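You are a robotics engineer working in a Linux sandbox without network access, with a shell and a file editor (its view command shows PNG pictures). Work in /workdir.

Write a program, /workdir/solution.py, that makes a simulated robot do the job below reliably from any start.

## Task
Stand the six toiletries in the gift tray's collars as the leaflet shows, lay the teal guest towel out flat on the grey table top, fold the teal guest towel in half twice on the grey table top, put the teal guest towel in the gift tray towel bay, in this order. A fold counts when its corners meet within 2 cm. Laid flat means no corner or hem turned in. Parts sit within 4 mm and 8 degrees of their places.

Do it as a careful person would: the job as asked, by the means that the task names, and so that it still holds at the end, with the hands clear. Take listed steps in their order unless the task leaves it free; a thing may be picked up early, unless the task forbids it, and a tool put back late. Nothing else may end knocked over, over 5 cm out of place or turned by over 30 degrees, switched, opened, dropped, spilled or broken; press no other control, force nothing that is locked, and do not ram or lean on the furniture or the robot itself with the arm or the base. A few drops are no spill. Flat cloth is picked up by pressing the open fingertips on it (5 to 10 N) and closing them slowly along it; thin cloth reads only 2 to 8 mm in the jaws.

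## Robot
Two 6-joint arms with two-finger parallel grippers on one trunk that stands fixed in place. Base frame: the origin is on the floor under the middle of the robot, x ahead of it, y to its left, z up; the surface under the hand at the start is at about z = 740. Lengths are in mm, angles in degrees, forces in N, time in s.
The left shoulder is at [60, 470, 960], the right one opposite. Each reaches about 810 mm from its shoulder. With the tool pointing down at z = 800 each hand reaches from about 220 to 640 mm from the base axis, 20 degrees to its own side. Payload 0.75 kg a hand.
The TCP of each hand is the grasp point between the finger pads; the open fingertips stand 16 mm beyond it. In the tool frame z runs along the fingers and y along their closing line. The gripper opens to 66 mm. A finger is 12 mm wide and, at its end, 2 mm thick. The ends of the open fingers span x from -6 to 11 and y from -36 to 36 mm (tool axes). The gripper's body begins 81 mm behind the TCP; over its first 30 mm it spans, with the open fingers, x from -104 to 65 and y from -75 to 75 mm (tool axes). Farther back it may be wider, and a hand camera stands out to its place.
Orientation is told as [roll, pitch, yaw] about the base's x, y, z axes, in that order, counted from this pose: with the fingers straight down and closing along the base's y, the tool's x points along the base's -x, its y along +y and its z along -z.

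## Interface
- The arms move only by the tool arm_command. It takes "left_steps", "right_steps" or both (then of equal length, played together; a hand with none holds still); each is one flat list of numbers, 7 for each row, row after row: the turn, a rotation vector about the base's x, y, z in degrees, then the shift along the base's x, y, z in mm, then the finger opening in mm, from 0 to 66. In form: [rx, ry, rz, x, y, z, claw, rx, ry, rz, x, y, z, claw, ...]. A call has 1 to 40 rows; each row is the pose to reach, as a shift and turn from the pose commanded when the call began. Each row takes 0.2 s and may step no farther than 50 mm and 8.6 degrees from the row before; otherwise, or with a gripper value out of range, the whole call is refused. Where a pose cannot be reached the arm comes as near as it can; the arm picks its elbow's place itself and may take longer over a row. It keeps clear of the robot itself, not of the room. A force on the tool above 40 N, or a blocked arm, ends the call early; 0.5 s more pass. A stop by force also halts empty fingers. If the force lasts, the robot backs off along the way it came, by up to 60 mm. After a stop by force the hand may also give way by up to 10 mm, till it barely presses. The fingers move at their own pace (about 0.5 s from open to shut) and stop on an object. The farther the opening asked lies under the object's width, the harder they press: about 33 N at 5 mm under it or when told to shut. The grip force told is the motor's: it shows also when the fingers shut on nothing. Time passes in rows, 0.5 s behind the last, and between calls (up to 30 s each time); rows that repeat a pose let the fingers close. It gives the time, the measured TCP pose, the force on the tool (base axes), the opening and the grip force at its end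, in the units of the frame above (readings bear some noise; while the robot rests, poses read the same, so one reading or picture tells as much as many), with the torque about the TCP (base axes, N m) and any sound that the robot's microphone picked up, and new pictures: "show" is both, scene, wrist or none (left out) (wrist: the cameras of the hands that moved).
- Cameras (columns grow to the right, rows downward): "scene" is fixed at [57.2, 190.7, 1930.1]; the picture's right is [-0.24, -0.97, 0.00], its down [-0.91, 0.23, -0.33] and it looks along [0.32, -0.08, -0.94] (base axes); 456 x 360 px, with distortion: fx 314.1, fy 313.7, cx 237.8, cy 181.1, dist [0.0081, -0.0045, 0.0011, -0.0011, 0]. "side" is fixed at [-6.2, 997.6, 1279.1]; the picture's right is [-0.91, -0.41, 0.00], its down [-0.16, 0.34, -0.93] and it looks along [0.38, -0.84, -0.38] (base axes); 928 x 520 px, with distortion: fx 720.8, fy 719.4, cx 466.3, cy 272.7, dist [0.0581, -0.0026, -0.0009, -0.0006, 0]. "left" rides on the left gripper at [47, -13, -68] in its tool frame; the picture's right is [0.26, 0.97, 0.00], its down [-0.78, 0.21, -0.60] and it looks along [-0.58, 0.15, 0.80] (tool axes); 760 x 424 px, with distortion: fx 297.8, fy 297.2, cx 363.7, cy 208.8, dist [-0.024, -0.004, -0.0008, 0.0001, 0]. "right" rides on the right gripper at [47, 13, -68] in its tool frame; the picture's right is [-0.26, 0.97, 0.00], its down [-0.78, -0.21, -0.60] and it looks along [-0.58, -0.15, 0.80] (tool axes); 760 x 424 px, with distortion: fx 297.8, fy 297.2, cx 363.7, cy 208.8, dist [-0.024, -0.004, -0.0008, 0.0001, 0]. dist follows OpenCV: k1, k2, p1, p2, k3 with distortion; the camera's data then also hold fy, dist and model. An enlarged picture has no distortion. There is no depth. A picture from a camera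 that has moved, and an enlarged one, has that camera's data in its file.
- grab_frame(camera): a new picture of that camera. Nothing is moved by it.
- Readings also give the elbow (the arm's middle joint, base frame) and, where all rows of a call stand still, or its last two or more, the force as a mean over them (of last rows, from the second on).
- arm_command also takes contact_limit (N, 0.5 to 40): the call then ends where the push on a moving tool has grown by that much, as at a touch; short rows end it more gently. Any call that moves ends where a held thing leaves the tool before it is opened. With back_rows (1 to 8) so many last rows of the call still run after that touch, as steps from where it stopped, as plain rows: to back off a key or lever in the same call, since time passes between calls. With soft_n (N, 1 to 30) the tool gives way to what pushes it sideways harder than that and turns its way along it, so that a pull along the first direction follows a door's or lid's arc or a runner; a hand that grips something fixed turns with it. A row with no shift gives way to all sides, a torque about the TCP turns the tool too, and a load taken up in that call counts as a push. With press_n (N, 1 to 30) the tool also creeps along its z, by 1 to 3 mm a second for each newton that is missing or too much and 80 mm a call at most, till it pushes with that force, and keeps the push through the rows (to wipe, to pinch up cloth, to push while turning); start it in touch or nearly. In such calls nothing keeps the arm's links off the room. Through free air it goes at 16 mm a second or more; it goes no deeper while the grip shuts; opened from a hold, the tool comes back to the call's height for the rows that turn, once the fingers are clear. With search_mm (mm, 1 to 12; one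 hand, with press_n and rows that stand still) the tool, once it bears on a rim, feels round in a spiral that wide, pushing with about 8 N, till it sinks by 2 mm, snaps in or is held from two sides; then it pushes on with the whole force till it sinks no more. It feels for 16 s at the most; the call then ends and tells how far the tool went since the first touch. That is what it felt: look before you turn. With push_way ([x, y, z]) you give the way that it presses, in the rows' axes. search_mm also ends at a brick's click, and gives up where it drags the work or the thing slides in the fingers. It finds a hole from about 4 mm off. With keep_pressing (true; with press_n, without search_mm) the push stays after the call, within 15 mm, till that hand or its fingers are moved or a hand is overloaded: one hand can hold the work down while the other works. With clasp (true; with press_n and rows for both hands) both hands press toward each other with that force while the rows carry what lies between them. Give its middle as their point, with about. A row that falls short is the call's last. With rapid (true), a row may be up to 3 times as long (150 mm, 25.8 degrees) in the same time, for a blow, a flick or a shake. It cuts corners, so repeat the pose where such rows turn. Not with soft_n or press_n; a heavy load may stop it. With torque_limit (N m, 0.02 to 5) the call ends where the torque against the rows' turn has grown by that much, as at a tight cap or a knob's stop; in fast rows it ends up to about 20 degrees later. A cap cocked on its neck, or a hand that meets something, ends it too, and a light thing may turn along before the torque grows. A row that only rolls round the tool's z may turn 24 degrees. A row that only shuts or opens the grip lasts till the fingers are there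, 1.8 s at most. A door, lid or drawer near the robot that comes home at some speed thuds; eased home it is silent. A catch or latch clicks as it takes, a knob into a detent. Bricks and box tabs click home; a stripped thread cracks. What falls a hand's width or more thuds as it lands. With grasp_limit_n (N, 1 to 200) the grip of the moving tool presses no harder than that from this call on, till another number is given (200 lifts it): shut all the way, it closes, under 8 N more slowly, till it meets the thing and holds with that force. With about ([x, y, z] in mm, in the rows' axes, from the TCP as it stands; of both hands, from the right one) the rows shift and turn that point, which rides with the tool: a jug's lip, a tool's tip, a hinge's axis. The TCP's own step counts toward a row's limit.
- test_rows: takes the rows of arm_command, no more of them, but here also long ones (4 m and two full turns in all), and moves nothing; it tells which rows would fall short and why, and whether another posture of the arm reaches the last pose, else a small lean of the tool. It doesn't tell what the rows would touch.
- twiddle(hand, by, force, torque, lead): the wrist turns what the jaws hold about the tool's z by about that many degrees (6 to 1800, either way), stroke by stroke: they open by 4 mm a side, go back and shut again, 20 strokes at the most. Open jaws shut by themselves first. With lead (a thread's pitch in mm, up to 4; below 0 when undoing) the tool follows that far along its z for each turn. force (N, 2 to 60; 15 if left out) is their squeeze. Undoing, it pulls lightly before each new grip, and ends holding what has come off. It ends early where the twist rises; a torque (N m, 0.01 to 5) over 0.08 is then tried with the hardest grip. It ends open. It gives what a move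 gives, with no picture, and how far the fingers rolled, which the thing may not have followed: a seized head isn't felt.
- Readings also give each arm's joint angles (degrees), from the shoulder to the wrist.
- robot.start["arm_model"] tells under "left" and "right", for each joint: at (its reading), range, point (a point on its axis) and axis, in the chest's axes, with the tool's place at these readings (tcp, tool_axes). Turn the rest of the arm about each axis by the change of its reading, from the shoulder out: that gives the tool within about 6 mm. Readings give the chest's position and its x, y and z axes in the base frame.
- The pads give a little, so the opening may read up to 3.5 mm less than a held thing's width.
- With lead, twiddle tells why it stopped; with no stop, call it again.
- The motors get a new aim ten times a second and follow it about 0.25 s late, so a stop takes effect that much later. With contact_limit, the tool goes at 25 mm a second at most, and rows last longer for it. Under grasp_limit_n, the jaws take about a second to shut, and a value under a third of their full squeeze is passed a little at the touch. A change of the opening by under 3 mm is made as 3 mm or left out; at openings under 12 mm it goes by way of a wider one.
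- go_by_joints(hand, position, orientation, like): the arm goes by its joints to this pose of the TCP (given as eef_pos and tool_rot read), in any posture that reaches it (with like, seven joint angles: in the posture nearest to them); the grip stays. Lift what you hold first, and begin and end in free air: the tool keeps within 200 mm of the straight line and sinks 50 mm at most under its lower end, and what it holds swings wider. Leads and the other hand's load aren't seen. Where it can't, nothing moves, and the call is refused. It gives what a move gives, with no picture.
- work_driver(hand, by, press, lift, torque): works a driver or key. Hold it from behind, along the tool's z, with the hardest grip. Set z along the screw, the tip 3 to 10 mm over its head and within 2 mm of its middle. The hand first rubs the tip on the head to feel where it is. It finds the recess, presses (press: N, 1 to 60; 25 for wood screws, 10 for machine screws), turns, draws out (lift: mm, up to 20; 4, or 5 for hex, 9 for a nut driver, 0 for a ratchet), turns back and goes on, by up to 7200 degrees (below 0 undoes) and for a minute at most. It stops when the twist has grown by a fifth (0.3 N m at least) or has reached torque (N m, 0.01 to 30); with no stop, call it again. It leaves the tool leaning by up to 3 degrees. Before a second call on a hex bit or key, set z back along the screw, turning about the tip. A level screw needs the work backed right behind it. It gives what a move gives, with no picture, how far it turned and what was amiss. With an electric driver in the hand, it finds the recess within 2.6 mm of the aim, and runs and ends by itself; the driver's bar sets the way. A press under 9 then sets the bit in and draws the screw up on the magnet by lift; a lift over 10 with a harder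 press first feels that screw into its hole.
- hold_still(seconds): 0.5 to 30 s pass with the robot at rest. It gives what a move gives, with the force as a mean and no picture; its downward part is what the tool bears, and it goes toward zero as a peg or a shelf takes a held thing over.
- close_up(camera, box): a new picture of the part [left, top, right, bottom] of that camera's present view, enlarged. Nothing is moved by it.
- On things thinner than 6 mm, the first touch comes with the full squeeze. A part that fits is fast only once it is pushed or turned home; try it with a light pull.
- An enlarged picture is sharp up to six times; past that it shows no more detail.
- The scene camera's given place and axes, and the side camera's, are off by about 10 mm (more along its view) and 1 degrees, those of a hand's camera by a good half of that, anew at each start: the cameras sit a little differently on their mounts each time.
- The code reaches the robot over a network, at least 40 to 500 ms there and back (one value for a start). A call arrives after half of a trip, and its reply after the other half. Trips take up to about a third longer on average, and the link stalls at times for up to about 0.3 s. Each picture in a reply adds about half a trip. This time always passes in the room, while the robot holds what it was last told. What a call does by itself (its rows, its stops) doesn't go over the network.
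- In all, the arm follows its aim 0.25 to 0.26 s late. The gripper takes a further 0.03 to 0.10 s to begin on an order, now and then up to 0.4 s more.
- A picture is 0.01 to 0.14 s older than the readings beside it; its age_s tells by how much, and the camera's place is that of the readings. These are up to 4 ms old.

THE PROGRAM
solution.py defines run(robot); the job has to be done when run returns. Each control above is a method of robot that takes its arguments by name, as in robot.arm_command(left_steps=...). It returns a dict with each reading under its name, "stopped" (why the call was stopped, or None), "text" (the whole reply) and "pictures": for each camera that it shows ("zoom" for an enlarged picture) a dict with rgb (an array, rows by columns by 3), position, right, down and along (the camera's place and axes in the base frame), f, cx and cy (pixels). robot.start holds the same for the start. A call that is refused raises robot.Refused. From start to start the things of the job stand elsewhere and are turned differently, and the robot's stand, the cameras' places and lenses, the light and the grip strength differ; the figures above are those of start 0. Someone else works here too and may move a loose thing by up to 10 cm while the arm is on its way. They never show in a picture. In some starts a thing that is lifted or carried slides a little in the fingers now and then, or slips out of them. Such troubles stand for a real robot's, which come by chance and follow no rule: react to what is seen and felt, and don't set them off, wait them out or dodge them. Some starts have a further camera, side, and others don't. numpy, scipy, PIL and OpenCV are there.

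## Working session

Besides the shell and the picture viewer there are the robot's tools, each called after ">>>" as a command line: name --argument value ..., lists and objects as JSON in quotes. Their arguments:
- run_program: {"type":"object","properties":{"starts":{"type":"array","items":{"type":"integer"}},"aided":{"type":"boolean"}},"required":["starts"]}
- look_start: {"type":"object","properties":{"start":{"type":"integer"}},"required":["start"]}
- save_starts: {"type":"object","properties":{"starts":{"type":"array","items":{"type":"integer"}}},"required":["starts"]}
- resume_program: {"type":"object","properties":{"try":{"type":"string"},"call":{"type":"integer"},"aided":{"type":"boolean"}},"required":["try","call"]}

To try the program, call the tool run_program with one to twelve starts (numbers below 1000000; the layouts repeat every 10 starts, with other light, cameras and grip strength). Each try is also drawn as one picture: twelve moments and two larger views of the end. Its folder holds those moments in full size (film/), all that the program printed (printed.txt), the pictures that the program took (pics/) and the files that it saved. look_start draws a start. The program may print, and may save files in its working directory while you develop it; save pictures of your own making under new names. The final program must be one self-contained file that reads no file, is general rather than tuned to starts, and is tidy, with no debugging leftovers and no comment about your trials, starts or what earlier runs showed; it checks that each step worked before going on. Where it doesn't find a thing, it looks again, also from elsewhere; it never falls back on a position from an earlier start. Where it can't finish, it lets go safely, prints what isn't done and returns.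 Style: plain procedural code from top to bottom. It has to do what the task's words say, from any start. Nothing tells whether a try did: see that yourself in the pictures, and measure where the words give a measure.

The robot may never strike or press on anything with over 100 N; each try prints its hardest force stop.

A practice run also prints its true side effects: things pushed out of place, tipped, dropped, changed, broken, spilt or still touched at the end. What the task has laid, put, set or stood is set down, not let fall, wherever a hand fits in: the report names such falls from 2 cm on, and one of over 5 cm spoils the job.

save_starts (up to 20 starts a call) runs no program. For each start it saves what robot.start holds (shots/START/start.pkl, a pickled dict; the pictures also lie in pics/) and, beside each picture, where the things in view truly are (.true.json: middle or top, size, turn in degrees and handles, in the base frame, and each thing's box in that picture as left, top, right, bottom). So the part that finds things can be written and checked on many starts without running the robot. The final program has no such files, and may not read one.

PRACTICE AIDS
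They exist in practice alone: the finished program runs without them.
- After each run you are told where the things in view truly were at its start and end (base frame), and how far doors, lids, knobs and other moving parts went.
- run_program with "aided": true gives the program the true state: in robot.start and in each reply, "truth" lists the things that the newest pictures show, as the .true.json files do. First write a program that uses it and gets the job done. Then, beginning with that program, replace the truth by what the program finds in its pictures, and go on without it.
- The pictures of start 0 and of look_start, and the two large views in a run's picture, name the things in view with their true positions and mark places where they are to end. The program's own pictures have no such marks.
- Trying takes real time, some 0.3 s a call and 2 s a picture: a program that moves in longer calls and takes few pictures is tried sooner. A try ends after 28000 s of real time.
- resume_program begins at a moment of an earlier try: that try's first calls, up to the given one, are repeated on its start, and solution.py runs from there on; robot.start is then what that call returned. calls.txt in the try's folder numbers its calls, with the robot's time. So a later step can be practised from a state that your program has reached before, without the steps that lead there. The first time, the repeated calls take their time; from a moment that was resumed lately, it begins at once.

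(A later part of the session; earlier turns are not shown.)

```bash
cd /workdir; cat src/h_cloth.py src/i_hold.py
```

```text
# ---------------------------------------------------------------- the towel's outline

TOWEL, PLY = (292.0, 351.0), 6.0


def outline_of(cloth, low, cell):
    """Points 2 mm apart around a map's patch, anticlockwise."""
    contour = max(cv2.findContours(cloth.astype(np.uint8), cv2.RETR_EXTERNAL, cv2.CHAIN_APPROX_NONE)[0], key=len)
    loop = low + cell * contour[:, 0, ::-1]
    loop = (np.roll(loop, 1, axis=0) + loop + np.roll(loop, -1, axis=0)) / 3
    loop = np.r_[loop, loop[:1]]
    way = np.r_[0, np.cumsum(np.linalg.norm(np.diff(loop, axis=0), axis=1))]
    marks = np.arange(0, way[-1], 2.0)
    return np.c_[np.interp(marks, way, loop[:, 0]), np.interp(marks, way, loop[:, 1]), np.full(len(marks), TABLE)]


def area_of(loop):
    """The share of the whole towel's area that the outline holds."""
    return cv2.contourArea(loop[:, :2].astype(np.float32)) / np.prod(TOWEL)


def spot_on(loop, point, inward, reach=28):
    """The outline's spot nearest to the point, with the direction inward and that many points of the rim either side."""
    rim = np.roll(loop, reach - np.linalg.norm(loop - point, axis=1).argmin(), axis=0)[:2 * reach + 1]
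    return dict(point=rim[reach], inward=inward, rim=rim - rim[reach])


def moved(spot, shift, inward):
    """A spot beside this one that is known by the same rim."""
    return dict(point=spot["point"] + shift, inward=inward, rim=spot["rim"] - shift)


def sharpened(vertex):
    """The vertex as the crossing of the two straight hems beside it, if it is a square corner."""
    arms = vertex["rim"][20::-1], vertex["rim"][36:]
    (a, b), (along_a, along_b) = (arm.mean(0) for arm in arms), (unit(arm[-7:].mean(0) - arm[:7].mean(0)) for arm in arms)
    sine = np.cross(along_b, along_a)[2]
    shift = a + along_a * np.cross(along_b, b - a)[2] / max(sine, 0.1)
    if sine < 0.93 or length(shift) > 11:
        return dict(vertex, square=False)
    steps = np.arange(0.0, 57, 2)[:, None]
    return dict(vertex, square=True, point=vertex["point"] + shift, rim=np.r_[along_a * steps[:0:-1], along_b * steps])


def vertices(loop, bluntest=150):
    """The outline's convex spots, each also with its index and its angle."""
    ahead, behind = (np.roll(loop, shift, axis=0) - loop for shift in (-18, 18))
    angles = np.degrees(np.arctan2(np.cross(ahead, behind)[:, 2], np.sum(ahead * behind, 1))) % 360
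    least = np.min([np.roll(angles, shift) for shift in range(-12, 13)], axis=0)
    return [sharpened(dict(spot_on(loop, loop[i], unit(unit(ahead[i]) + unit(behind[i]))), index=i, angle=angles[i]))
            for i in np.flatnonzero((angles == least) & (angles < bluntest))]


def hems_of(loop):
    """The straight stretches of the outline between two vertices, each with its ends, direction, length and bulge."""
    corners, hems = vertices(loop), []
    for first, last in zip(corners, corners[1:] + corners[:1]):
        run = np.roll(loop, -first["index"], axis=0)[:(last["index"] - first["index"]) % len(loop) + 1]
        span = last["point"] - first["point"]
        hem = dict(ends=(first, last), middle=run[len(run) // 2], along=unit(span), inward=np.cross(Z, unit(span)),
                   length=length(span), bulge=np.abs(np.cross(run - first["point"], unit(span))[:, 2]).max())
        if hem["bulge"] < 22 and hem["length"] > 90:
            hems.append(hem)
    return hems


def oblong(loop):
    """The near, right, far and left hem, if the outline has four straight ones with square corners; else None."""
    hems = hems_of(loop)
    if len(hems) != 4 or not all(end["square"] for hem in hems for end in hem["ends"]):
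        return None
    first = int(np.argmax([hem["inward"][0] for hem in hems]))
    return hems[first:] + hems[:first]


def box_sides(loop):
    """The near, right, far and left side of the least box around the outline, in the form of hems."""
    box = np.insert(cv2.boxPoints(cv2.minAreaRect(loop[:, :2].astype(np.float32))).astype(float), 2, TABLE, axis=1)
    corners = sorted(box, key=lambda corner: (bearing(corner - box.mean(0)) - 90) % 360)
    return [dict(ends=(dict(point=a), dict(point=b)), along=unit(b - a), inward=np.cross(Z, unit(b - a)), length=length(b - a))
            for a, b in zip(corners, corners[1:] + corners[:1])]


def seen_teal(view):
    """How teal each pixel of a hand's view is; NaN behind its fingers."""
    return tint(view["rgb"], TEAL, 2.0) + np.where(behind_fingers(view), np.nan, 0).astype(np.float32)


def shade(views, points, inward):
    """How much darker it is just outside the points than just inside them, as at a ply's edge that faces a camera."""
    darker = []
    for view in views:
        green = np.where(behind_fingers(view), np.nan, view["rgb"][..., 1]).astype(np.float32)
        outside, inside = (sample(green, project(view, points + offset * inward)) for offset in (-3, 6))
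        darker.append(np.nan_to_num(1 - outside / (inside + 1)))
    return np.max(darker, axis=0)


def stand_off(middle):
    """Open both hands and take them high up on either side of the point, looking at it."""
    for hand in HANDS:
        S["arm"][hand]["claw"] = 66.0
    move({hand: [raised(hand_pose(hand), 880)] for hand in HANDS}, pace=42)
    for hand in HANDS if middle[1] > 0 else HANDS[::-1]:
        y = np.clip(middle[1], -120, 240) + SIDE[hand] * 290
        travel(hand, (np.array([np.clip(middle[0] - 60, 290, 330), y, 1130]), attitude(-SIDE[hand] * 88, 10)), pace=42)


def survey_towel(plies=1):
    """Both hands' views of the towel, which lies in that many plies, and its outline."""
    for _ in range(3):
        stand_off(S["towel"])
        views = [look(hand) for hand in HANDS]
        cloth = towel_map(views, TABLE + PLY * plies / 2, 2.0)
        if cloth.sum() < 1000:
            cloth = towel_map([look("scene")], TABLE + PLY, 2.0)
            if cloth.sum() < 1000:
                break
            views = []
        last, S["towel"] = S["towel"], at(MAP_LOW + 2.0 * np.argwhere(cloth).mean(0), TABLE)
        if views and length(S["towel"] - last) < 110:
            return views, outline_of(cloth, MAP_LOW, 2.0)
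    raise GiveUp("the towel is nowhere to be seen")


# ---------------------------------------------------------------- holding cloth

ANY_WAY = block((0, 180), (0, -15, 15, -30, 30, -45, 45), (-30, -15, 0, 15, 30, 42))  # facing, askew and tilt of a pinch
ACROSS = block((-90, 90), np.arange(-40, 41, 10), (-15, 0, 15, 25, 33, 40))
ALONG = block((0, 180), (0,), np.arange(-35, 43, 7))  # pinches whose fingers close along a hem
SQUARE_ON = block((-90, 90), (0,), (0, -10, 10))  # pinches whose fingers close across it


def sight_vertex(hand, vertex, z):
    """Where the hand's camera has the vertex from close by; None if it is not there."""
    view, rim = look(hand), vertex["rim"]
    teal, along = np.minimum(seen_teal(view), 0.09), unit(rim[6:] - rim[:-6])
    pose, share, _ = fit_edges(view, (at(vertex["point"], z), np.eye(3)),
                               lambda _: [(teal, 0.02, rim[3:-3], along, np.cross(along, Z))],
                               (16, 10, 6, 4), [0.05, 0.05, 3, 12, 12, 0.05], within=3)
    return at(pose[0], TABLE) if share > 0.4 else None


def yaw_of(hand):
    """Where the hand would face if it stood upright, counted on from where its arm points."""
    point, axes = hand_pose(hand)
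    lean = np.cross(axes[:, 2], -Z)
    axes = turn(unit(lean) * np.degrees(np.arccos(-axes[2, 2]))) @ axes
    return facing(hand, point) + wrap(bearing(-axes[:, 0]) - facing(hand, point))


def leaning(hand, point, yaw, points):
    """The pose at the point, facing yaw, that leans no more than reach and room ask for."""
    outward, best = heading(facing(hand, point)), (-np.inf, None)
    for lean in range(0, 76, 5):
        for way in (outward, -X, X) if lean else (X,):
            pose = point, turn(np.cross(way, Z) * lean) @ attitude(yaw)
            margin = min(slack(hand, pose) - 10, trunk_gap(hand, pose) - 5, clearance(pose, hand_boxes(None, 10), points) - 12)
            best = max(best, (margin, pose), key=lambda entry: entry[0])
        if best[0] > 0:
            break
    return best[1]


def over(pose, height=70):
    """The pose from which the hand sees the spot that it is to pinch."""
    return pose[0] + height * Z + (0.2 * height) * unit(pose[1][:, 0] * [1, 1, 0]), pose[1]


def pinches(hand, vertex, inset, ways=ANY_WAY, dip=0):
    """The poses in which the hand can pinch the cloth that far in from the vertex, as (cost, pose), the best first."""
    point, found = at(vertex["point"] + inset * vertex["inward"], TABLE + PLY), []
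    points = np.r_[obstacles(heap=False), other_hand(hand)]
    for about, askew, tilt in ways:
        pose = point, turn(np.cross(vertex["inward"], Z) * dip) @ attitude(bearing(vertex["inward"]) + about + askew, tilt)
        spare = min(slack(hand, pose), slack(hand, over(pose)))
        if spare > 4 and min(trunk_gap(hand, pose), trunk_gap(hand, over(pose))) > 0:
            room = min(clearance(here, hand_boxes(None, 66), points) for here in (pose, over(pose)))
            if room > 5:
                found.append((abs(askew) / 15 + abs(tilt) / 20 + abs(read_joints(hand, pose)[5]) / 90
                              + max(0, 10 - spare) / 4 + max(0, 20 - room) / 8, pose))
    return sorted(found, key=lambda entry: entry[0])


def hands_apart(poses):
    """The gap between the two hands at these poses."""
    return clearance(poses["left"], hand_boxes(None, 66), placed(poses["right"], PALM_SKIN))


def two_pinches(pair, *how):
    """The best poses for the left and the right hand on these two vertices, as (cost, poses); None if there are none."""
    options = [(a[0] + b[0], dict(left=a[1], right=b[1]))
               for b in pinches("right", pair["right"], *how)[:12] for a in pinches("left", pair["left"], *how)[:12]]
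    for cost, poses in sorted(options, key=lambda entry: entry[0]):
        if hands_apart(poses) > 25 and hands_apart({hand: over(pose) for hand, pose in poses.items()}) > 15:
            return cost, poses
    return None


def best_pair(pairs, *how):
    """Of these (cost, spot, spot), the pair that the hands can best pinch, as (poses, spots); None if there is none."""
    best = np.inf, None
    for cost, *spots in sorted(pairs, key=lambda entry: entry[0]):
        pair = dict(zip(HANDS, sorted(spots, key=lambda spot: -spot["point"][1])))
        found = cost < best[0] and two_pinches(pair, *how)
        if found and cost + found[0] < best[0]:
            best = cost + found[0], (found[1], pair)
    return best[1]


def together(*stages, **options):
    """Take the hands through these stages, each of which has a pose for each hand; go on if cloth slips from one."""
    for _ in range(3):
        stopped = move({hand: [stage[hand] for stage in stages] for hand in stages[0]}, **options)
        if "held thing" not in (stopped or ""):
            break
        gaps = [sum(length(pose[0] - hand_pose(hand)[0]) for hand, pose in stage.items()) for stage in stages]
        stages = stages[int(np.argmin(gaps)):]


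def has_cloth(hand):
    return S["arm"][hand]["claw"] == 0 and opening(hand) > 1.0


def along_jaws(hand, way):
    """The part of a level direction that lies along the fingers' closing line."""
    line = unit(hand_pose(hand)[1][:, 1] * [1, 1, 0])
    return line * (line @ unit(way * [1, 1, 0]))


def press(slides, widths, push):
    """Press the fingertips on the cloth while they go through these openings and each hand follows them along its slide."""
    return command(press_n=push, push_way=[0, 0, -1], **{hand + "_steps": [
        float(v) for width in widths for v in (0, 0, 0, *slide * (widths[0] - width) / 2, width)] for hand, slide in slides.items()})


def come_down(goals, gape, plies, push):
    """Set the fingertips, that far apart, on that many plies."""
    for hand in goals:
        S["arm"][hand]["claw"] = gape
    above = {hand: (point + (10 + PLY * plies) * Z, axes) for hand, (point, axes) in goals.items()}
    together(above, pace=16)
    settle(above, within=2.5, tries=2)
    together(goals, pace=6)
    press({hand: 0 * X for hand in goals}, [gape] * 5, push)


def touch_cloth(goals, spots, gape, plies):
    """Look again at each hand's spot and press the open fingertips on the cloth there. Gives for each hand how far
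    from its spot the inner finger is, or None if the cloth is not there."""
    for hand in HANDS:
        if hand not in goals and not has_cloth(hand):
            park(hand)
    for hand, pose in goals.items():
        S["arm"][hand]["claw"] = 66.0
        if not arrive(hand, over(pose)):
            return None
    seen = {hand: sight_vertex(hand, spots[hand], TABLE + PLY * (plies - 0.5)) for hand in goals}
    if any(point is None for point in seen.values()):
        return None
    come_down({hand: (point + seen[hand] - spots[hand]["point"] + 3 * (plies - 1) * Z, axes)
               for hand, (point, axes) in goals.items()}, gape, plies, 7 + (plies > 1))
    offsets = {}
    for hand in goals:
        tip = hand_pose(hand)[0]
        close = sight_vertex(hand, dict(spots[hand], point=seen[hand]), tip[2] + PLY * plies / 3)
        offsets[hand] = tip + gape / 2 * unit(along_jaws(hand, spots[hand]["inward"])) - (seen[hand] if close is None else close)
    return offsets


def gather(slides, push):
    """Close the pressed fingertips along the cloth; tells whether all these hands caught it, and if not, lets go."""
    for _ in range(3):
        width = max(min(S["arm"][hand]["claw"], opening(hand)) for hand in slides)
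        if width < 8 or "held thing" not in (press(slides, [*np.linspace(width, 0, 9), 0], push) or ""):
            break
    set_claws({hand: 0 for hand in slides})
    for hand in slides:
        S["arm"][hand]["lag"] = np.zeros(6)
    if all(has_cloth(hand) for hand in slides):
        return True
    release({hand: -slide for hand, slide in slides.items()})
    return False


def pinch(goals, spots, gape=40.0, plies=1):
    """Pinch the cloth up at each hand's spot. On several plies, and toward another hand, the inner finger stays
    where it is and pins the cloth. Gives how far from its spot that finger pressed, or None if nothing was caught."""
    offsets = touch_cloth(goals, spots, gape, plies)
    middle = np.mean([point for point, _ in goals.values()], axis=0)
    slides = {hand: spots[hand]["inward"] if plies > 1 else along_jaws(hand, middle - goals[hand][0]) for hand in goals}
    return offsets if offsets and gather(slides, 7 + (plies > 1)) else None


def choose_place():
    """Settle the flat towel's lane and the x of its near hem, so that the right hand can best reach its far hem."""
    places = []
    for y, near, _ in block(np.arange(100, 161, 15), np.maximum((230, 221, 212), S["near edge"] + 12), (0,)):
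        spots = [dict(point=np.array([near + TOWEL[0] + farther, y + aside - 150, TABLE]), inward=-X)
                 for farther, aside in ((-8, 0), (0, 0), (10, -8), (10, 8))]
        costs = [min([cost for cost, _ in pinches("right", spot, 8, ACROSS)] + [15]) for spot in spots]
        places.append((np.mean(costs) - near / 15, y, near))
    S["place"] = min(places)[1:]


def sweep(paths, spin=0.0, **options):
    """Take the fingertips, which hold cloth, through these points, and turn the hands by spin as far as they can."""
    points, poses = obstacles(heap=False), {}
    corners = {hand: [hand_pose(hand)[0], *path] for hand, path in paths.items()}
    counts = np.max([np.linalg.norm(np.diff(path, axis=0), axis=1) for path in corners.values()], axis=0) // 60 + 1
    for hand, path in corners.items():
        spots = np.concatenate([np.linspace(a, b, int(count) + 1)[1:] for a, b, count in zip(path, path[1:], counts)])
        ahead = facing(hand, path[-1])
        yaws = np.linspace(yaw_of(hand), np.clip(yaw_of(hand) + spin, ahead - 145, ahead + 145), len(spots) + 1)[1:]
        poses[hand] = [leaning(hand, spot, yaw, points) for spot, yaw in zip(spots, yaws)]
    together(*(dict(zip(poses, stage)) for stage in zip(*poses.values())), **options)


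def release(ways, comb=0, height=70):
    """Open the hands, each shifting its way so that the finger behind stays where it is. Let that finger comb
    the hem out by that many mm, and lift the hands off."""
    together(*({hand: shifted(hand, (4.5 * way + 0.7 * Z) * row) for hand, way in ways.items()} for row in range(1, 5)),
             widen=10.5)
    if comb:
        together({hand: shifted(hand, comb * way + 4 * Z) for hand, way in ways.items()}, pace=8)
    together({hand: shifted(hand, height * Z) for hand in ways}, pace=15)


def abreast(gap, *stages):
    """Paths for both hands, that far apart on either side of the towel's lane, through these (x, height)."""
    return {hand: [np.array([x, S["place"][0] + SIDE[hand] * gap / 2, TABLE + height]) for x, height in stages]
            for hand in HANDS}


def lift_abreast(gap, height):
    """Lift the cloth that both hands hold over the lane, turning them about their middle; tells whether both kept it."""
    left, right = (hand_pose(hand)[0] + 110 * Z for hand in HANDS)
    (y, near), middle, span = S["place"], (left + right) / 2, left - right
    spin, shift = 90 - bearing(span), np.array([near + 110, y, TABLE + height]) - middle
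    change = gap * heading(bearing(span)) - span
    sweep({hand: [middle + share * shift + SIDE[hand] * turn(Z * spin * share) @ (span + share * change) / 2
                  for share in (0, 0.25, 0.5, 0.75, 1)] for hand in HANDS}, spin, pace=26)
    return all(has_cloth(hand) for hand in HANDS)


def spread_out(gap, away):
    """Lift the cloth that both hands hold and draw it down on the table, away from the robot or toward it.
    Tells whether both hands kept it to the end."""
    y, near = S["place"]
    if away:
        start, end = near - 5, near + 278
        way = (start + 50, 220), (end - 30, 50)
    else:
        start, end = near + 302, near + 19
        way = (start - 85, 227), (end + 35, 50)
    if not lift_abreast(gap - 12, 360):
        return False
    sweep(abreast(gap, (start, 300), (start, 268)), pace=22, rest=5)
    if not all(has_cloth(hand) for hand in HANDS):
        return False
    sweep(abreast(gap, *way, (end, 12)), pace=30)
    release({hand: along_jaws(hand, SIDE[hand] * Y) for hand in HANDS})
    S.update(towel=np.array([near + 150, y, TABLE]), laid=end)
    return True
```

```bash
cd /workdir; cat src/k_fold.py; cat exp/f2.py; cat exp/dev_tail.py
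```

```text
# ---------------------------------------------------------------- draping cloth that hangs by its crease
# A course lists the stages of the crease as (x in the frame where it is to lie, height, greatest lean of the hand).
# The more the hand leans, the less the plies slide on each other.

LEANS = (68, 60, 52, 44, 36, 28, 22, 14, 0)
ONTO_TABLE = [(-160, 154, 68), (-100, 124, 68), (-65, 87, 68), (-24, 32, 68), (0, 14, 68)]


def over_edge(distance):
    """The course that lowers the cloth beyond the table's edge, that far off, and draws it in over that edge."""
    start = [(-50, 180, 0), (-50, 60, 0), (10, 40, 22), (50, 30, 44), (130, 30, 60), (220, 30, 60)]
    return [(x - distance, z, lean) for x, z, lean in start] + [(x, 14, 52) for x in np.linspace(290 - distance, 0, 5)]


def can_be(hand, pose, points):
    return slack(hand, pose) > 3 and trunk_gap(hand, pose) > 0 and clearance(pose, hand_boxes(None, 12), points) > 12


def drape_path(hand, pose, source, target, course, points):
    """The poses in which a hand lifts the crease from the frame source and takes it through the course.
    Gives (cost, poses); the cost is infinite if the arm cannot follow."""
    point, axes = chain(inverse(source), pose)
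    spin = wrap(bearing(target[1][:, 0]) - bearing(source[1][:, 0]))

    def stage(middle, lean, share=1.0):
        return chain((middle, turn(Z * spin * share) @ source[1]), (point, turn(Y * lean * share) @ axes))

    leans, middles = [], [placed(target, np.array([x, 0, z])) for x, z, _ in course]
    for middle, (_, _, most) in zip(middles, course):
        leans.append(next((lean for lean in LEANS if lean <= most and can_be(hand, stage(middle, lean), points)), None))
        if leans[-1] is None:
            return np.inf, None
    lifted = raised(source, middles[0][2] + 20)[0]
    path = ([stage(lifted + share * (middles[0] + 20 * Z - lifted), leans[0], share) for share in np.linspace(0, 1, 5)]
            + [stage(middle, lean) for middle, lean in zip(middles, leans)])
    smooth = np.abs(np.diff([read_joints(hand, pose) for pose in path], axis=0)).max() < 75
    cost = np.mean([most - lean for (_, _, most), lean in zip(course, leans)])
    return cost if smooth and all(can_be(hand, pose, points) for pose in path[:5]) else np.inf, path


def plan_drape(poses, targets):
    """For hands at these poses, the best of the (cost, frame, course) targets, as (frame, paths); None if there is none."""
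    points, best = obstacles(heap=False), (np.inf, None)
    middle = np.mean([point for point, _ in poses.values()], axis=0)
    line = np.cross(Z, poses["left"][0] - poses["right"][0]) if len(poses) > 1 else poses["left"][1][:, 1]
    for cost, target, course in sorted(targets, key=lambda entry: entry[0]):
        yaw, paths, total = min(bearing(line), bearing(-line), key=lambda yaw: abs(wrap(yaw - bearing(target[1][:, 0])))), {}, cost
        total += abs(wrap(yaw - bearing(target[1][:, 0]))) / 45
        for hand in sorted(poses, reverse=True):
            if total < best[0]:
                more, paths[hand] = drape_path(hand, poses[hand], (middle, turn(Z * yaw)), target, course, points)
                total += more
        best = min(best, (total, (target, paths)), key=lambda entry: entry[0])
    return best[1]


def free_places(yaws, xs, ys, reach, half_width):
    """The frames, of these, at which cloth of that size can be drawn down on the bare table."""
    points = obstacles(heap=False)
    points, corners = points[points[:, 2] < TABLE + 45], block((-reach - 8, 10), (-half_width, half_width), (0,))
    frames = [level_pose(values) for values in block(xs, ys, yaws)]
    return [frame for frame in frames if placed(frame, corners)[:, 0].min() > S["near edge"] + 5
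            and not (np.abs(placed(inverse(frame), points)[:, :2] + [reach / 2 + 8, 0]) < [reach / 2 + 32, half_width + 15]).all(1).any()]


def leave_crease(hands, ahead):
    """Open the leaning hands with their leading fingers at rest, and take them off the cloth that trails behind them."""
    poses = {hand: hand_pose(hand) for hand in hands}
    backs = {hand: -axes[:, 1] * np.sign(axes[:, 1] @ ahead) for hand, (_, axes) in poses.items()}
    together(*({hand: shifted(hand, 3.7 * row * back) for hand, back in backs.items()} for row in range(1, 5)), widen=8)
    together(*({hand: (point + 16 * ahead + height * Z, axes) for hand, (point, axes) in poses.items()} for height in (30, 100)), pace=14)


def drape(target, paths):
    """Follow the paths and let the crease go; tells whether the hands kept it till then."""
    stages = [dict(zip(paths, poses)) for poses in zip(*paths.values())]
    together(*stages[:5], pace=20, rest=6)
    S["towel"] = at(placed(target, -75 * X), TABLE)
    if not all(has_cloth(hand) for hand in paths):
        return False
    together(*stages[5:], pace=16)
    kept = all(has_cloth(hand) for hand in paths)
    leave_crease(paths, target[1][:, 0])
    return kept


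# ---------------------------------------------------------------- folding

FIRST_CREASE = np.array([395, 150, TABLE])  # there the left hand reaches the doubled towel well
UPPER_SHORT = 3.0  # the first fold leaves the upper ply that much shorter, for the second one rolls it outward
TOWARD_HEMS = 10.0  # pinched that far off its middle, the second crease stays tight on the side of the corners
EVEN = {1: (-16, 8), 2: (-7, 10)}  # for so many plies, how much longer than the lower half the upper one may be


def take_crease(poses, ends, gape, plies):
    """Look closely at each hand's two ends of the cloth, and pinch it up midway between them; tells whether it was caught."""
    goals, push = dict(poses), 4 + 3 * plies
    for hand in HANDS:
        S["arm"][hand]["claw"] = gape
        if hand not in poses:
            park(hand)
    for i in (0, 1):
        views = {hand: (point + 0.5 * axes[:, 1] * (axes[:, 1] @ (ends[hand][i]["point"] - point)) + 50 * Z, axes)
                 for hand, (point, axes) in poses.items()}
        if i:
            together(views, pace=30)
        for hand in poses:
            if not i and not arrive(hand, within_reach(hand, views[hand])):
                return False
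            seen = sight_vertex(hand, ends[hand][i], TABLE + PLY * (plies - 0.3))
            if seen is None:
                return False
            goals[hand] = goals[hand][0] + (seen - ends[hand][i]["point"]) / 2 + 1.5 * (plies - 1) * Z, goals[hand][1]
    together({hand: raised(goal, TABLE + 40) for hand, goal in goals.items()}, pace=30)
    come_down(goals, gape, plies, push)
    return gather({hand: 0 * X for hand in poses}, push)


def halves(hand, along, plies):
    """How far the cloth that the hand has lifted a little reaches against this direction and along it, as near
    to its corners as the hand's camera sees both ends; None if it does not."""
    view, point, aside = look(hand), at(hand_pose(hand)[0], TABLE + PLY * plies / 2), np.cross(along, Z)
    aside *= np.sign(aside @ (S["open side"] if plies > 1 else SIDE[hand] * Y))
    teal, ways, found = seen_teal(view), np.arange(50.0, 200), []
    for offset in 50 * (plies - 1) - np.arange(0, 71, 10):
        rows = sample(teal, project(view, point + offset * aside + np.array([-ways, ways])[..., None] * along))
        lasts = [np.flatnonzero(row > 0.035).max(initial=0) for row in rows]
        if all(last and (row[last + 1:last + 6] <= 0.035).all() for row, last in zip(rows, lasts)):
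            found.append(ways[lasts])
    return np.median(found[:3], axis=0) if found else None


def drag_flat(hand, end, along, distance):
    """Press the fingertips on this end of the doubled towel and drag it that far, so that the hump behind pulls out."""
    pose = at(end - 22 * along, TABLE + 1.5 * PLY), hand_pose(hand)[1]
    together({hand: raised(pose, TABLE + 75)}, pace=30)
    come_down({hand: pose}, 14.0, 2, 8)
    go(hand, shifted(hand, min(distance, S["left edge"] - 20 - end[1]) * along), pace=12, press_n=8, push_way=[0, 0, -1])
    S["arm"][hand]["lag"] = np.zeros(6)
    go(hand, shifted(hand, 60 * Z), pace=15)


def fold(poses, ends, gape, plies, targets):
    """Lift the cloth by the line midway between its ends, the second of which is to lie on top, so that the halves
    hang together, and draw it down at one of the targets. If the halves are uneven, lay it back instead.
    Tells whether it got there."""
    if not plan_drape(poses, targets) or not take_crease(poses, ends, gape, plies):
        return False
    poses = {hand: hand_pose(hand) for hand in poses}
    if len(poses) > 1:
        taut = 3 * unit(poses["left"][0] - poses["right"][0])
        poses = {hand: (point + SIDE[hand] * taut, axes) for hand, (point, axes) in poses.items()}
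    together({hand: (point + (45 + 15 * plies) * Z, axes) for hand, (point, axes) in poses.items()}, pace=12)
    along = unit(sum(last["point"] - first["point"] for first, last in ends.values()))
    reaches = [reach for reach in (halves(hand, along, plies) for hand in poses) if reach is not None]
    least, most = np.array(EVEN[plies]) * max(1, S["uneven"] / 5)
    if all(least <= upper - lower <= most for lower, upper in reaches):
        plan = plan_drape(poses, targets)
        return bool(plan) and drape(*plan)
    S["uneven"] += 1
    together({hand: (point - 30 * along + 10 * plies * Z, axes) for hand, (point, axes) in poses.items()}, pace=12)
    release({hand: 0 * X for hand in poses}, height=50)
    if plies > 1:
        drag_flat("left", poses["left"][0] + reaches[0][1] * along, along, TOWEL[1] + 40 - reaches[0].sum())
    return False


def fold_once(loop, hems):
    """Fold the flat towel in half, its long hems on each other; tells whether that was carried through."""
    places = free_places((0, 170, 180, 190), np.arange(335, 456, 15), np.arange(35, 186, 15), 138, 178)
    targets = [(abs(wrap(bearing(axes[:, 0]), 180)) / 4 + length(point - FIRST_CREASE) / 30, (point, axes), ONTO_TABLE)
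               for point, axes in places]
    poses = side_hold(loop, hems)
    plan = plan_drape(poses, targets)
    if not plan:
        return False
    S["open side"] = -np.sign(plan[0][1][0, 0]) * X
    poses = {hand: (point + UPPER_SHORT / 2 * S["open side"], axes) for hand, (point, axes) in poses.items()}
    targets = [target for target in targets if target[1][1][:, 0] @ S["open side"] < 0]
    ends = {hand: sorted(hem["ends"], key=lambda end: end["point"] @ S["open side"]) for hand, hem in zip(HANDS, hems[:0:-2])}
    return fold(poses, ends, 40.0, 1, targets)


def fold_again(loop):
    """Fold the doubled towel end on end, and lay it in line with the towel bay, where the right hand can take its
    crease; tells whether that was carried through."""
    spots = [midway(loop, side) for side in box_sides(loop)]
    ends, sides = spots[1::2], spots[::2]
    along, middle = unit(ends[1]["point"] - ends[0]["point"]), (sides[0]["point"] + sides[1]["point"]) / 2
    middle += along * (((ends[0]["point"] + ends[1]["point"]) / 2 - middle) @ along)
    middle += TOWARD_HEMS * unit(S["open side"] - along * (S["open side"] @ along))
    park("right")
    options = pinches("left", dict(point=middle, inward=np.cross(along, Z)), 0, ALONG)
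    lane, targets = placed(S["tray"], BAY * X)[0] + TOWARD_HEMS * S["open side"][0], []
    for point, axes in free_places((-90,), lane + np.arange(-90, 61, 30), np.arange(10, 131, 20), 175, 80 + TOWARD_HEMS):
        spots = point + (SCOOP_ASIDE - TOWARD_HEMS) * S["open side"] + [12 * X, -12 * X - 20 * Y]
        effort = max(min([cost for cost, _ in scoops(dict(point=spot, inward=Y))] + [np.inf]) for spot in spots)
        targets.append((effort / 2 + abs(point[0] - lane) / 10, (point, axes), over_edge(S["left edge"] - point[1])))
    return bool(options) and fold(dict(left=options[0][1]), dict(left=ends), 60.0, 2, targets)


def lies_folded(loop, folds):
    """Whether the outline is that of the towel after so many folds, with no ply standing out."""
    size = np.array([side["length"] for side in box_sides(loop)[1::-1]])
    excess = size - [TOWEL[0] / 2, TOWEL[1] / folds]
    return (-15 < excess).all() and (excess < 24).all() and area_of(loop) * np.prod(TOWEL) > 0.86 * np.prod(size)


# ---------------------------------------------------------------- into the tray

SCOOP_ASIDE = 10.0  # the folded towel is drawn from that far off its middle, on the side of the corners
SCOOP_BITE, SCOOP_HEIGHT = 42.0, 18.0  # where the inner finger presses on the four plies


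def scoops(spot):
    """The poses in which the right hand can take the folded towel by this spot on its crease, the best first."""
    for dip in (40, 33):
        options = [(cost + 40 - dip, pose) for cost, pose in pinches("right", spot, SCOOP_BITE - 8, SQUARE_ON, dip)]
        if options and pinches("right", spot, SCOOP_BITE - 30, SQUARE_ON[::3], 17):
            return options
    return []


def scoop(spot, axes):
    """Take all four plies by their crease. The hand rolls toward these axes while it closes, so that the outer
    finger stays on the table and gets under the plies. Tells whether they were caught."""
    jaws = unit(axes[:, 1] * [1, 1, 0]) * np.sign(axes[:, 1] @ spot["inward"])
    steepest = np.degrees(np.arcsin(abs(axes[2, 1])))

    def rolled(inner, width):
        dip, hinge = min(np.degrees(np.arcsin(SCOOP_HEIGHT / width)), steepest), np.cross(jaws, Z)
        return inner - turn(hinge * dip) @ jaws * width / 2, turn(hinge * (dip - steepest)) @ axes

    point, start = rolled(spot["point"] + SCOOP_BITE * spot["inward"] + SCOOP_HEIGHT * Z, 62)
    if not touch_cloth(dict(right=(point - 7 * Z, start)), dict(right=spot), 62.0, 4):
        return False
    inner = hand_pose("right")[0] + 31 * start[:, 1] * np.sign(start[:, 1] @ jaws)
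    go("right", *(rolled(inner, width) for width in range(58, 25, -4)), widen=-4, press_n=8, push_way=[0, 0, -1])
    return gather(dict(right=jaws), 8)


def bay_path(pose, way, aside):
    """The poses in which the right hand, from this one, draws the towel that trails behind it from that bearing
    along the table, over the tray's rim and into the towel bay, that far aside from the bay's middle."""
    point, axes = pose
    start = placed(inverse(S["tray"]), point)[1]
    in_line = np.clip(300, start - 110, start - 30)
    corners = [at(point, TABLE + 18)] + [placed(S["tray"], np.array([BAY + aside, y, z])) for y, z in (
        (in_line, 24), (min(in_line - 30, 270), 56), (0, 52), (-50, 36), (-70, 24))]
    tail, path = point - 105 * heading(way), [(corners[0], axes)]
    for first, last in zip(corners, corners[1:]):
        for spot in np.linspace(first, last, int(length(last - first) / 30) + 2)[1:]:
            tail = spot - 105 * heading(bearing(spot - tail))
            path.append((spot, turn(Z * wrap(bearing(spot - tail) - way)) @ axes))
    return path


def put_in(loop):
    """Take the folded towel by its crease and draw it into the towel bay; tells whether it was taken."""
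    park("left")
    regain_tray()
< truncated lines 264-291 >
...norm(C[:,None]-C,axis=2).max()),1)
def plies(tag):
    C=CC(); o=S.get('ABCD',[0,1,2,3]); log('RES'+tag,'spread',spread(),'ABCD',(C[o]-at(C.mean(0),TABLE)).round().astype(int).tolist(),C.mean(0)[:2].round().tolist(),[(h[0],hand_pose(h)[0].round().tolist(),opening(h)) for h in HANDS if hand_pose(h)[0][2]<TABLE+230])
def wrapf(name,after=None,before=None):
    G=globals(); f=G[name]
    def w(*a,**k):
        if before: before(*a,**k)
        r=f(*a,**k)
        if after: after(r,*a,**k)
        return r
    G[name]=w
def caller(n=0):
    f=sys._getframe(1)
    while f.f_code.co_name in('w','together_','gathered'): f=f.f_back
    return f.f_code.co_name
PICS=[False]
def pict(tag,hand):
    if PICS[0]:
        p=hand_pose(hand)[0]; tc(); c=true("towel")["centre"]; side(tag,((c[0]-110,c[0]+110),(c[1]-120,c[1]+120),(TABLE,p[2]+20)))
    else: tc()
def spy_all():
    spy_cloth()
    def late(*a,**k):
        if elapsed()>LIMIT+700*(S['towel steps']>0): raise Late()
    wrapf('survey_towel',before=late); wrapf('pick',before=late)
    def rig(r):
        log('tray',S['tray'][0],tpose('tray'))
        for h in HANDS: log(h,S['arm'][h]['offsets'],S['camera'][h]['error'])
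    wrapf('learn_the_rig',rig); wrapf('read_leaflet',lambda r:log('COLLAR',S['collar'],S['robot'].n))
    wrapf('pack',before=lambda n:(log('=====',n),mark()))
    wrapf('check_collars',lambda r,names:log('CHECK',names,[n in S['packed'] for n in names]))
    wrapf('find_table_edges',lambda r:log('EDGES',S['near edge'],S['left edge'],'tray',S['tray'][0],tpose('tray')))
    def flat(r,**k):
        C=tc(False); order=S['order']=[np.linalg.norm(C-h['ends'][0]['point'],axis=1).argmin() for h in r[1]]
        log('RES0',S['robot'].n,round(elapsed()),true('towel').get('lies_open'),C[order].round().astype(int).tolist()); dump()
    wrapf('lay_flat',flat,lambda **k:log('===== flatten',k))
    for n in ('fold_once','fold_again','put_in','lies_in_bay','take_crease','scoop'): wrapf(n,lambda r,*a,n=n:log('RESULT',n,r,S['robot'].n,round(elapsed())))
    def folded(r,loop,folds):
        ex=np.sort(cv2.minAreaRect(loop[:,:2].astype(np.float32))[1])-[146,351/folds]; C=CC()[:,:2]; KEEP[-1].update(tag='F%d'%folds,order=S['order'])
        log('FOLDED',folds,r,ex,round(area_of(loop)*2*folds,2),round(area_of(loop)*np.prod(TOWEL)/np.prod([q['length'] for q in box_sides(loop)[:2]]),2),round(bearing(box_sides(loop)[0]['inward'])))
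        if folds==1:
            z=CC()[:,2]; S['ABCD']=[2,1,0,3] if z[2]+z[3]>z[0]+z[1] else [1,2,3,0]
            log('RES1 far-near',C[3]-C[0],C[2]-C[1],'z',CC()[:,2].round())
        else: plies('2')
        dump()
    wrapf('lies_folded',folded)
    wrapf('drape',before=lambda t,paths:log('   plan',t[0],bearing(t[1][:,0]),[[round(np.degrees(np.arcsin(abs(q[1][2,1])))) for q in p[5:]] for p in paths.values()]))
    def gathered(r,s,p):
        who=caller(2); log('   GATHER',who,p,r,[(h[0],opening(h)) for h in s])
        if who=='take_crease':
            C=CC(); log('   pinch-mid',[(h[0],(hand_pose(h)[0]-(C[S['ABCD'][::3]].mean(0) if len(s)==1 else C[[0,3] if h=='left' else [1,2]].mean(0)))[:2]) for h in s])
        if who=='scoop': pict('scooped','right'); plies('scooped')
    wrapf('gather',gathered); wrapf('come_down',before=lambda g,*a:S.update(aim=dict(g)))
    wrapf('touch_cloth',lambda r,g,sp,gape,n:n==4 and (pict('down','right'),plies('down')))
    wrapf('gather',before=lambda s,p:p==8 and S.get('towel steps')==3 and (pict('rolled','right'),plies('rolled')))
    def leaving(hands,ahead):
        if len(hands)==1: pict('laid',list(hands)[0]); plies('laid')
    wrapf('leave_crease',before=leaving)
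    def bay(r):
        plies('3'); tt=true('tray'); log('BAY',r,placed(inverse(S['tray']),CC()).round().tolist(),placed(inverse(S['tray']),np.array(true('towel')['centre'])),S['tray'][0],tpose('tray')); mark()
    wrapf('lies_in_bay',bay)
    G=globals(); tg=together
    def together_(*st,**k):
        if caller(2)=='drape' and len(st[0])==1 and len(st)>5:
            tc(); plies('hang')
            if PICS[0]==2:
                for a,b in ((0,2),(2,4),(4,6)): tg(*st[a:b],**k); pict('s%d'%b,'left'); plies('s%d'%b)
                st=st[6:]
        tg(*st,**k)
    G['together']=together_
    hv=halves; lk=look; last={}
    def look_(*a): last['v']=lk(*a); return last['v']
    G['look']=look_
    def halves_(hand,along,n):
        r=hv(hand,along,n); C=CC(); p=hand_pose(hand)[0]; keep('halves%d'%n,last['v'],C=C,along=along,hand=hand,open=S['open side'])
        if n==1: d=np.sort((C[[0,3] if hand=='left' else [1,2]]-p)@along); t=(round(d[1]+d[0]),d.round().tolist())
        else: d=(C[S['ABCD']]-p)@along; t=(round(d[3]+d[0]),round(d[2]+d[1]),(C[S['ABCD']]-at(p,TABLE)).round().astype(int).tolist())
        log('RESH',n,hand,r,None if r is None else r[1]-r[0],'true',t,round(p[2]-TABLE),opening(hand)); return r
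    G['halves']=halves_
    wrapf('drag_flat',lambda r,*a:(tc(),plies('dragged')),lambda *a:(tc(),plies('released')))
    lf=lies_folded
    def lf_(loop,folds):
        r=lf(loop,folds)
        if folds==2 and S.get('pictured')!=S.get('fold2s'):
            S['pictured']=S.get('fold2s'); sd=box_sides(loop)[3]; c=max((e['point'] for e in sd['ends']),key=lambda p:p@S['open side']); inw=unit(sd['inward']+sd['along']*np.sign(sd['along']@-S['open side']))
            t=at(c+22*inw,TABLE+12)
            for tilt,dist in ((-18,190),(8,170),(30,170)):
                try:
                    g=pose_to_see('left',t,attitude(bearing(inw),tilt),dist)
                    if slack('left',g)>1 and trunk_gap('left',g)>-5 and arrive('left',g):
                        keep('corner%d'%tilt,look('left',t+block((-42,42),(-42,42),(0,))),C=CC()[S['ABCD']],box=box_sides(loop),open=S['open side'],target=t)
                    else: log('no view',tilt,slack('left',g),trunk_gap('left',g))
                except Exception: log(traceback.format_exc())
            dump()
            if elapsed()<1650: log('FORCED again'); return False
        return r
    G['lies_folded']=lf_
    wrapf('fold_again',lambda r,*a:S.update(fold2s=S.get('fold2s',0)+1))
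real_run=run
def run(robot):
    robot=Proxy(robot); spy_all()
    try: real_run(robot)
    except Late: log('LATE')
    except Exception: log(traceback.format_exc()); print('failed')
    log('END',robot.n,round(elapsed())); dump(); save_state('state.pkl')


# ======== development only
import pickle, time, traceback, sys
np.set_printoptions(suppress=True, linewidth=200, precision=1)
TRUE = {}
NAMES={'bath foam':'small bath foam bottle','soap':'rose soap carton','shower gel':'small shower gel bottle','bath oil':'bath oil vial','lip balm':'lip balm stick','body butter':'body butter jar','towel':'teal guest towel','tray':'gift tray','leaflet':'gift set leaflet'}
def log(*a):
    with open('log.txt','a') as f: f.write(' '.join(str(x) for x in a)+'\n')
def true(name): return TRUE.get(NAMES.get(name,name))
class Proxy:
    def __init__(s,robot):
        s.r=robot; s.start=robot.start; s.Refused=robot.Refused; s.n=0; s.t0=time.time(); s.note(robot.start)
    def note(s,r):
        for t in r.get('truth') or []: TRUE[t['name']]=t
    def __getattr__(s,k):
        def call(**a):
            r=getattr(s.r,k)(**a); s.n+=1; s.note(r)
            f=sys._getframe(1); chain_=[]
            while f and len(chain_)<5 and f.f_code.co_name!='run': chain_.append(f.f_code.co_name); f=f.f_back
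            who='<'.join(c for c in chain_ if c not in('command','go','<dictcomp>','<listcomp>'))
            if k=='arm_command':
                S['reply']=r
                log(f"#{s.n} t={r['time']:.0f} real={time.time()-s.t0:.0f} {who}",*[f"{h[0]} n={len(a[h+'_steps'])//7} {hand_pose(h)[0]} F={force(h)} o={opening(h)} g={r[h+'_grip_force']}" for h in HANDS if h+'_steps' in a],{x:y for x,y in a.items() if 'steps' not in x} or '',r['stopped'] or '',[l[:200] for l in r['text'].splitlines() if 'short' in l] or '',[l for l in r['text'].splitlines() if 'sound' in l.lower() or 'heard' in l.lower()] or '')
            else: log(f"#{s.n} {k} {a.get('camera','')} {who}")
            return r
        return call
KEEP=[]
def keep(tag,view,**more):
    KEEP.append(dict({k:v for k,v in view.items() if k not in('rgb','raw')},tag=tag,u8=np.clip(view['raw'],0,255).astype(np.uint8),truth=dict(TRUE),n=S['robot'].n,**more))
def dump():
    pickle.dump((KEEP,{k:v for k,v in S.items() if k not in('robot','reply')}),open('keep.pkl','wb'))
def save_state(name):
    pickle.dump(dict({k:v for k,v in S.items() if k not in('robot','reply')},reply={k:v for k,v in S['reply'].items() if k!='pictures'}),open(name,'wb'))
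def tpose(name):
    t=true(name); return np.r_[t['centre'],t['yaw'],t['tilt']] if t else None
def spy():
    G=globals(); fi,ft=fit_item,fit_tray
    def fit_item_(view,name,guess,doubt,spread,hidden=False):
        p,share=fi(view,name,guess,doubt,spread,hidden); who=sys._getframe(1).f_code.co_name
        if who not in('recognise','<listcomp>'):
            t=tpose(name)
            log(f'   fit {name} {who} share={share:.2f} step={step_between(guess,p)} mid={middle_of(name,p)} tilt={np.degrees(np.arccos(min(1,p[1][2,2]))):.1f} true={t}')
            keep(who,view,item=name,guess=guess,fit=p,share=share,held=dict(S['held']),tray=S['tray'],items=dict(S['item']),args=(doubt,spread))
        return p,share
    def fit_tray_(view,guess,doubt,hidden=False):
        r=ft(view,guess,doubt,hidden); who=sys._getframe(1).f_code.co_name
        if who=='follow_tray': log(f'   tray share={r[1]:.2f} step={step_between(guess,r[0])} at={r[0][0]} {turn_of(r[0][1])} true={tpose("tray")}')
        return r
    tf=track_face
    def track_face_(view,name,guess,face,hand_at):
        p,m=tf(view,name,guess,face,hand_at); t=tpose(name); tt=true('tray')
        rel=placed(inverse(S['tray']),middle_of(name,p))-placed(inverse((at(tt['centre'],TABLE),turn(Z*(tt['yaw']+90)))),t[:3])
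        log(f'   track {name} match={m:.2f} step={step_between(guess,p)} err_rel_tray={rel} true={t}')
        keep('track',view,item=name,guess=guess,fit=p,share=m,held=dict(S['held']),tray=S['tray'],items=dict(S['item']),face=face)
        return p,m
    G['fit_item'],G['fit_tray'],G['track_face']=fit_item_,fit_tray_,track_face_
def begin(robot):
    set_up_arms(robot); set_up_cameras(robot)
    S.update(leaflet=None,item={},heap=np.empty((0,3)),packed=[],collar={n:n for n in ITEMS}); S['ruled out']=[]; S['failed poses']=[]; S['misses']=[]
    learn_balance(view_of('scene',robot.start['pictures']['scene']))
    learn_the_rig()
    log('tray',S['tray'][0],tpose('tray'))
    for h in HANDS: log(h,S['arm'][h]['offsets'],S['camera'][h]['error'])
    take_stock()
    try: read_leaflet(); log('COLLAR',S['collar'],S['robot'].n)
    except GiveUp: log('COLLAR unread')
    log('leaflet',S['leaflet'] and (placed(S['leaflet'],96.5*X),bearing(S['leaflet'][1][:,0])-90),tpose('leaflet'))
    for n,p in S['item'].items(): log(n,middle_of(n,p),round(bearing(p[1][:,0])),standing(p),tpose(n))
import glob
def resume(robot):
    r=robot.start
    for f in sorted(glob.glob('/workdir/runs/*/state*.pkl'),reverse=True):
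        try: s=pickle.load(open(f,'rb'))
        except Exception: continue
        p=s.get('reply',{})
        if abs(p.get('time',-9)-r['time'])<1.2 and all(length(np.array(p[h+'_eef_pos'])-r.get(h+'_eef_pos',p[h+'_eef_pos']))<3 for h in HANDS):
            S.update(s); S.update(robot=robot,reply=r if 'left_eef_pos' in r else p); robot.n=s.get('calls',0) or int(open(f.rsplit('/',1)[0]+'/calls.txt').read().splitlines()[-1].split()[0]); log('resumed',f); return
    raise RuntimeError('no state')
def mark(tag=''):
    S['calls']=S['robot'].n; save_state(f'state_{S["calls"]}.pkl'); log('MARK',tag,S['calls'])
def tc(fresh=True):
    if fresh: S['robot'].grab_frame(camera='scene')
    t=true('towel'); return np.array(t['own_corners'],float)
def snap(tag,cam='scene'):
    v=look(cam,block((170,640),(-260,330),(TABLE,)) if cam=='scene' else None); keep(tag,v); t=true('towel')
    log('SNAP',tag,np.array(t['own_corners']).round().astype(int).tolist(),'open',t.get('lies_open'),'top',t.get('top_z')); return v
def side(tag,box=((180,560),(-80,330),(TABLE,TABLE+140))):
    if 'side' not in S['camera']:
        p=S['robot'].grab_frame(camera='side')['pictures']['side']
        S['camera']['side']=dict(given=camera_pose(p),error=np.zeros(6),lens=lens_of(p),balance=np.ones(3))
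    v=look('side',block(*box)); keep(tag,v); t=true('towel')
    log('SNAP',tag,np.array(t['own_corners']).round().astype(int).tolist(),'open',t.get('lies_open'),'top',t.get('top_z')); return v
def shown(tag,views,loop):
    if not views: log("SHOW none"); return
    t=true('towel'); C=np.array(t['own_corners'],float); V=vertices(loop)
    KEEP.append(dict(tag=tag,map=[np.nan_to_num(from_above(v,np.where(behind_fingers(v)[...,None],np.float32(0),v['rgb']),(130,-330),(700,370),TABLE+3,1.5)).clip(0,255).astype(np.uint8) for v in views],loop=loop,V=V,C=C,n=S['robot'].n,towel=S['towel'],views=[dict({k:x for k,x in v.items() if k not in('rgb','raw')},u8=np.clip(v['raw'],0,255).astype(np.uint8)) for v in views]))
    log('SHOW',tag,C.round().astype(int).tolist(),'open',t.get('lies_open'),'top',t.get('top_z'),'hems',[(round(h['length']),round(h['bulge'])) for h in hems_of(loop)])
def show(tag):
    views,loop=survey_towel(); KEEP[-1]['tag']=tag; return views,loop,vertices(loop)
def spy_cloth():
    G=globals(); sv=sight_vertex; lk=look; last={}; S.setdefault('laid',0)
    def look_(*a): last['v']=lk(*a); return last['v']
    def sight_vertex_(hand,vertex,*a):
        p=sv(hand,vertex,*a); C=tc(False); log('   sight',hand,vertex['point'],'->',p,'true',C[np.linalg.norm(C-vertex['point'],axis=1).argmin()])
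        if CLOSE: keep('sight',last['v'],sets=[((vertex['point'] if p is None else p)+vertex['rim']+3*Z,(0,255,255))])
        return p
    su,pn,hg,tt,la=survey_towel,pinch,hang,take_tail,lift_abreast
    def survey_(*a):
        r=su(*a); shown('',*r); mark(); return r
    def pinch_0(goals,*a):
        log('   hold',[(h[0],p[0][:2].round().tolist(),round(bearing(-p[1][:,0])),round(np.degrees(np.arccos(-p[1][2,2])))) for h,p in goals.items()])
        if KEEP and 'map' in KEEP[-1] and 'hold' not in KEEP[-1]: KEEP[-1]['hold']=[p[0] for p in goals.values()]; KEEP[-1]['who']=[h[0].upper() for h in goals]
        return pn(goals,*a)
    def hang_(hand):
        r=hg(hand); C=tc(False); p=hand_pose(hand)[0]; keep('hang %d'%r,last['v'])
        log('   hang',hand,r,'true',round(p[2]-C[:,2].min()),'from corners',np.linalg.norm(C-p,axis=1).round(),opening(hand)); return r
    def take_tail_(hand):
        v=lk(hand); keep('tail',v); return tt(hand)
    def lift_(*a):
        r=la(*a); C=tc(); log('   lifted',a,r,[np.linalg.norm(C-hand_pose(h)[0],axis=1).round().tolist() for h in HANDS]); return r
    G['look'],G['sight_vertex'],G['survey_towel'],G['pinch'],G['hang'],G['take_tail'],G['lift_abreast']=look_,sight_vertex_,survey_,pinch_0,hang_,take_tail_,lift_
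CLOSE=False
```

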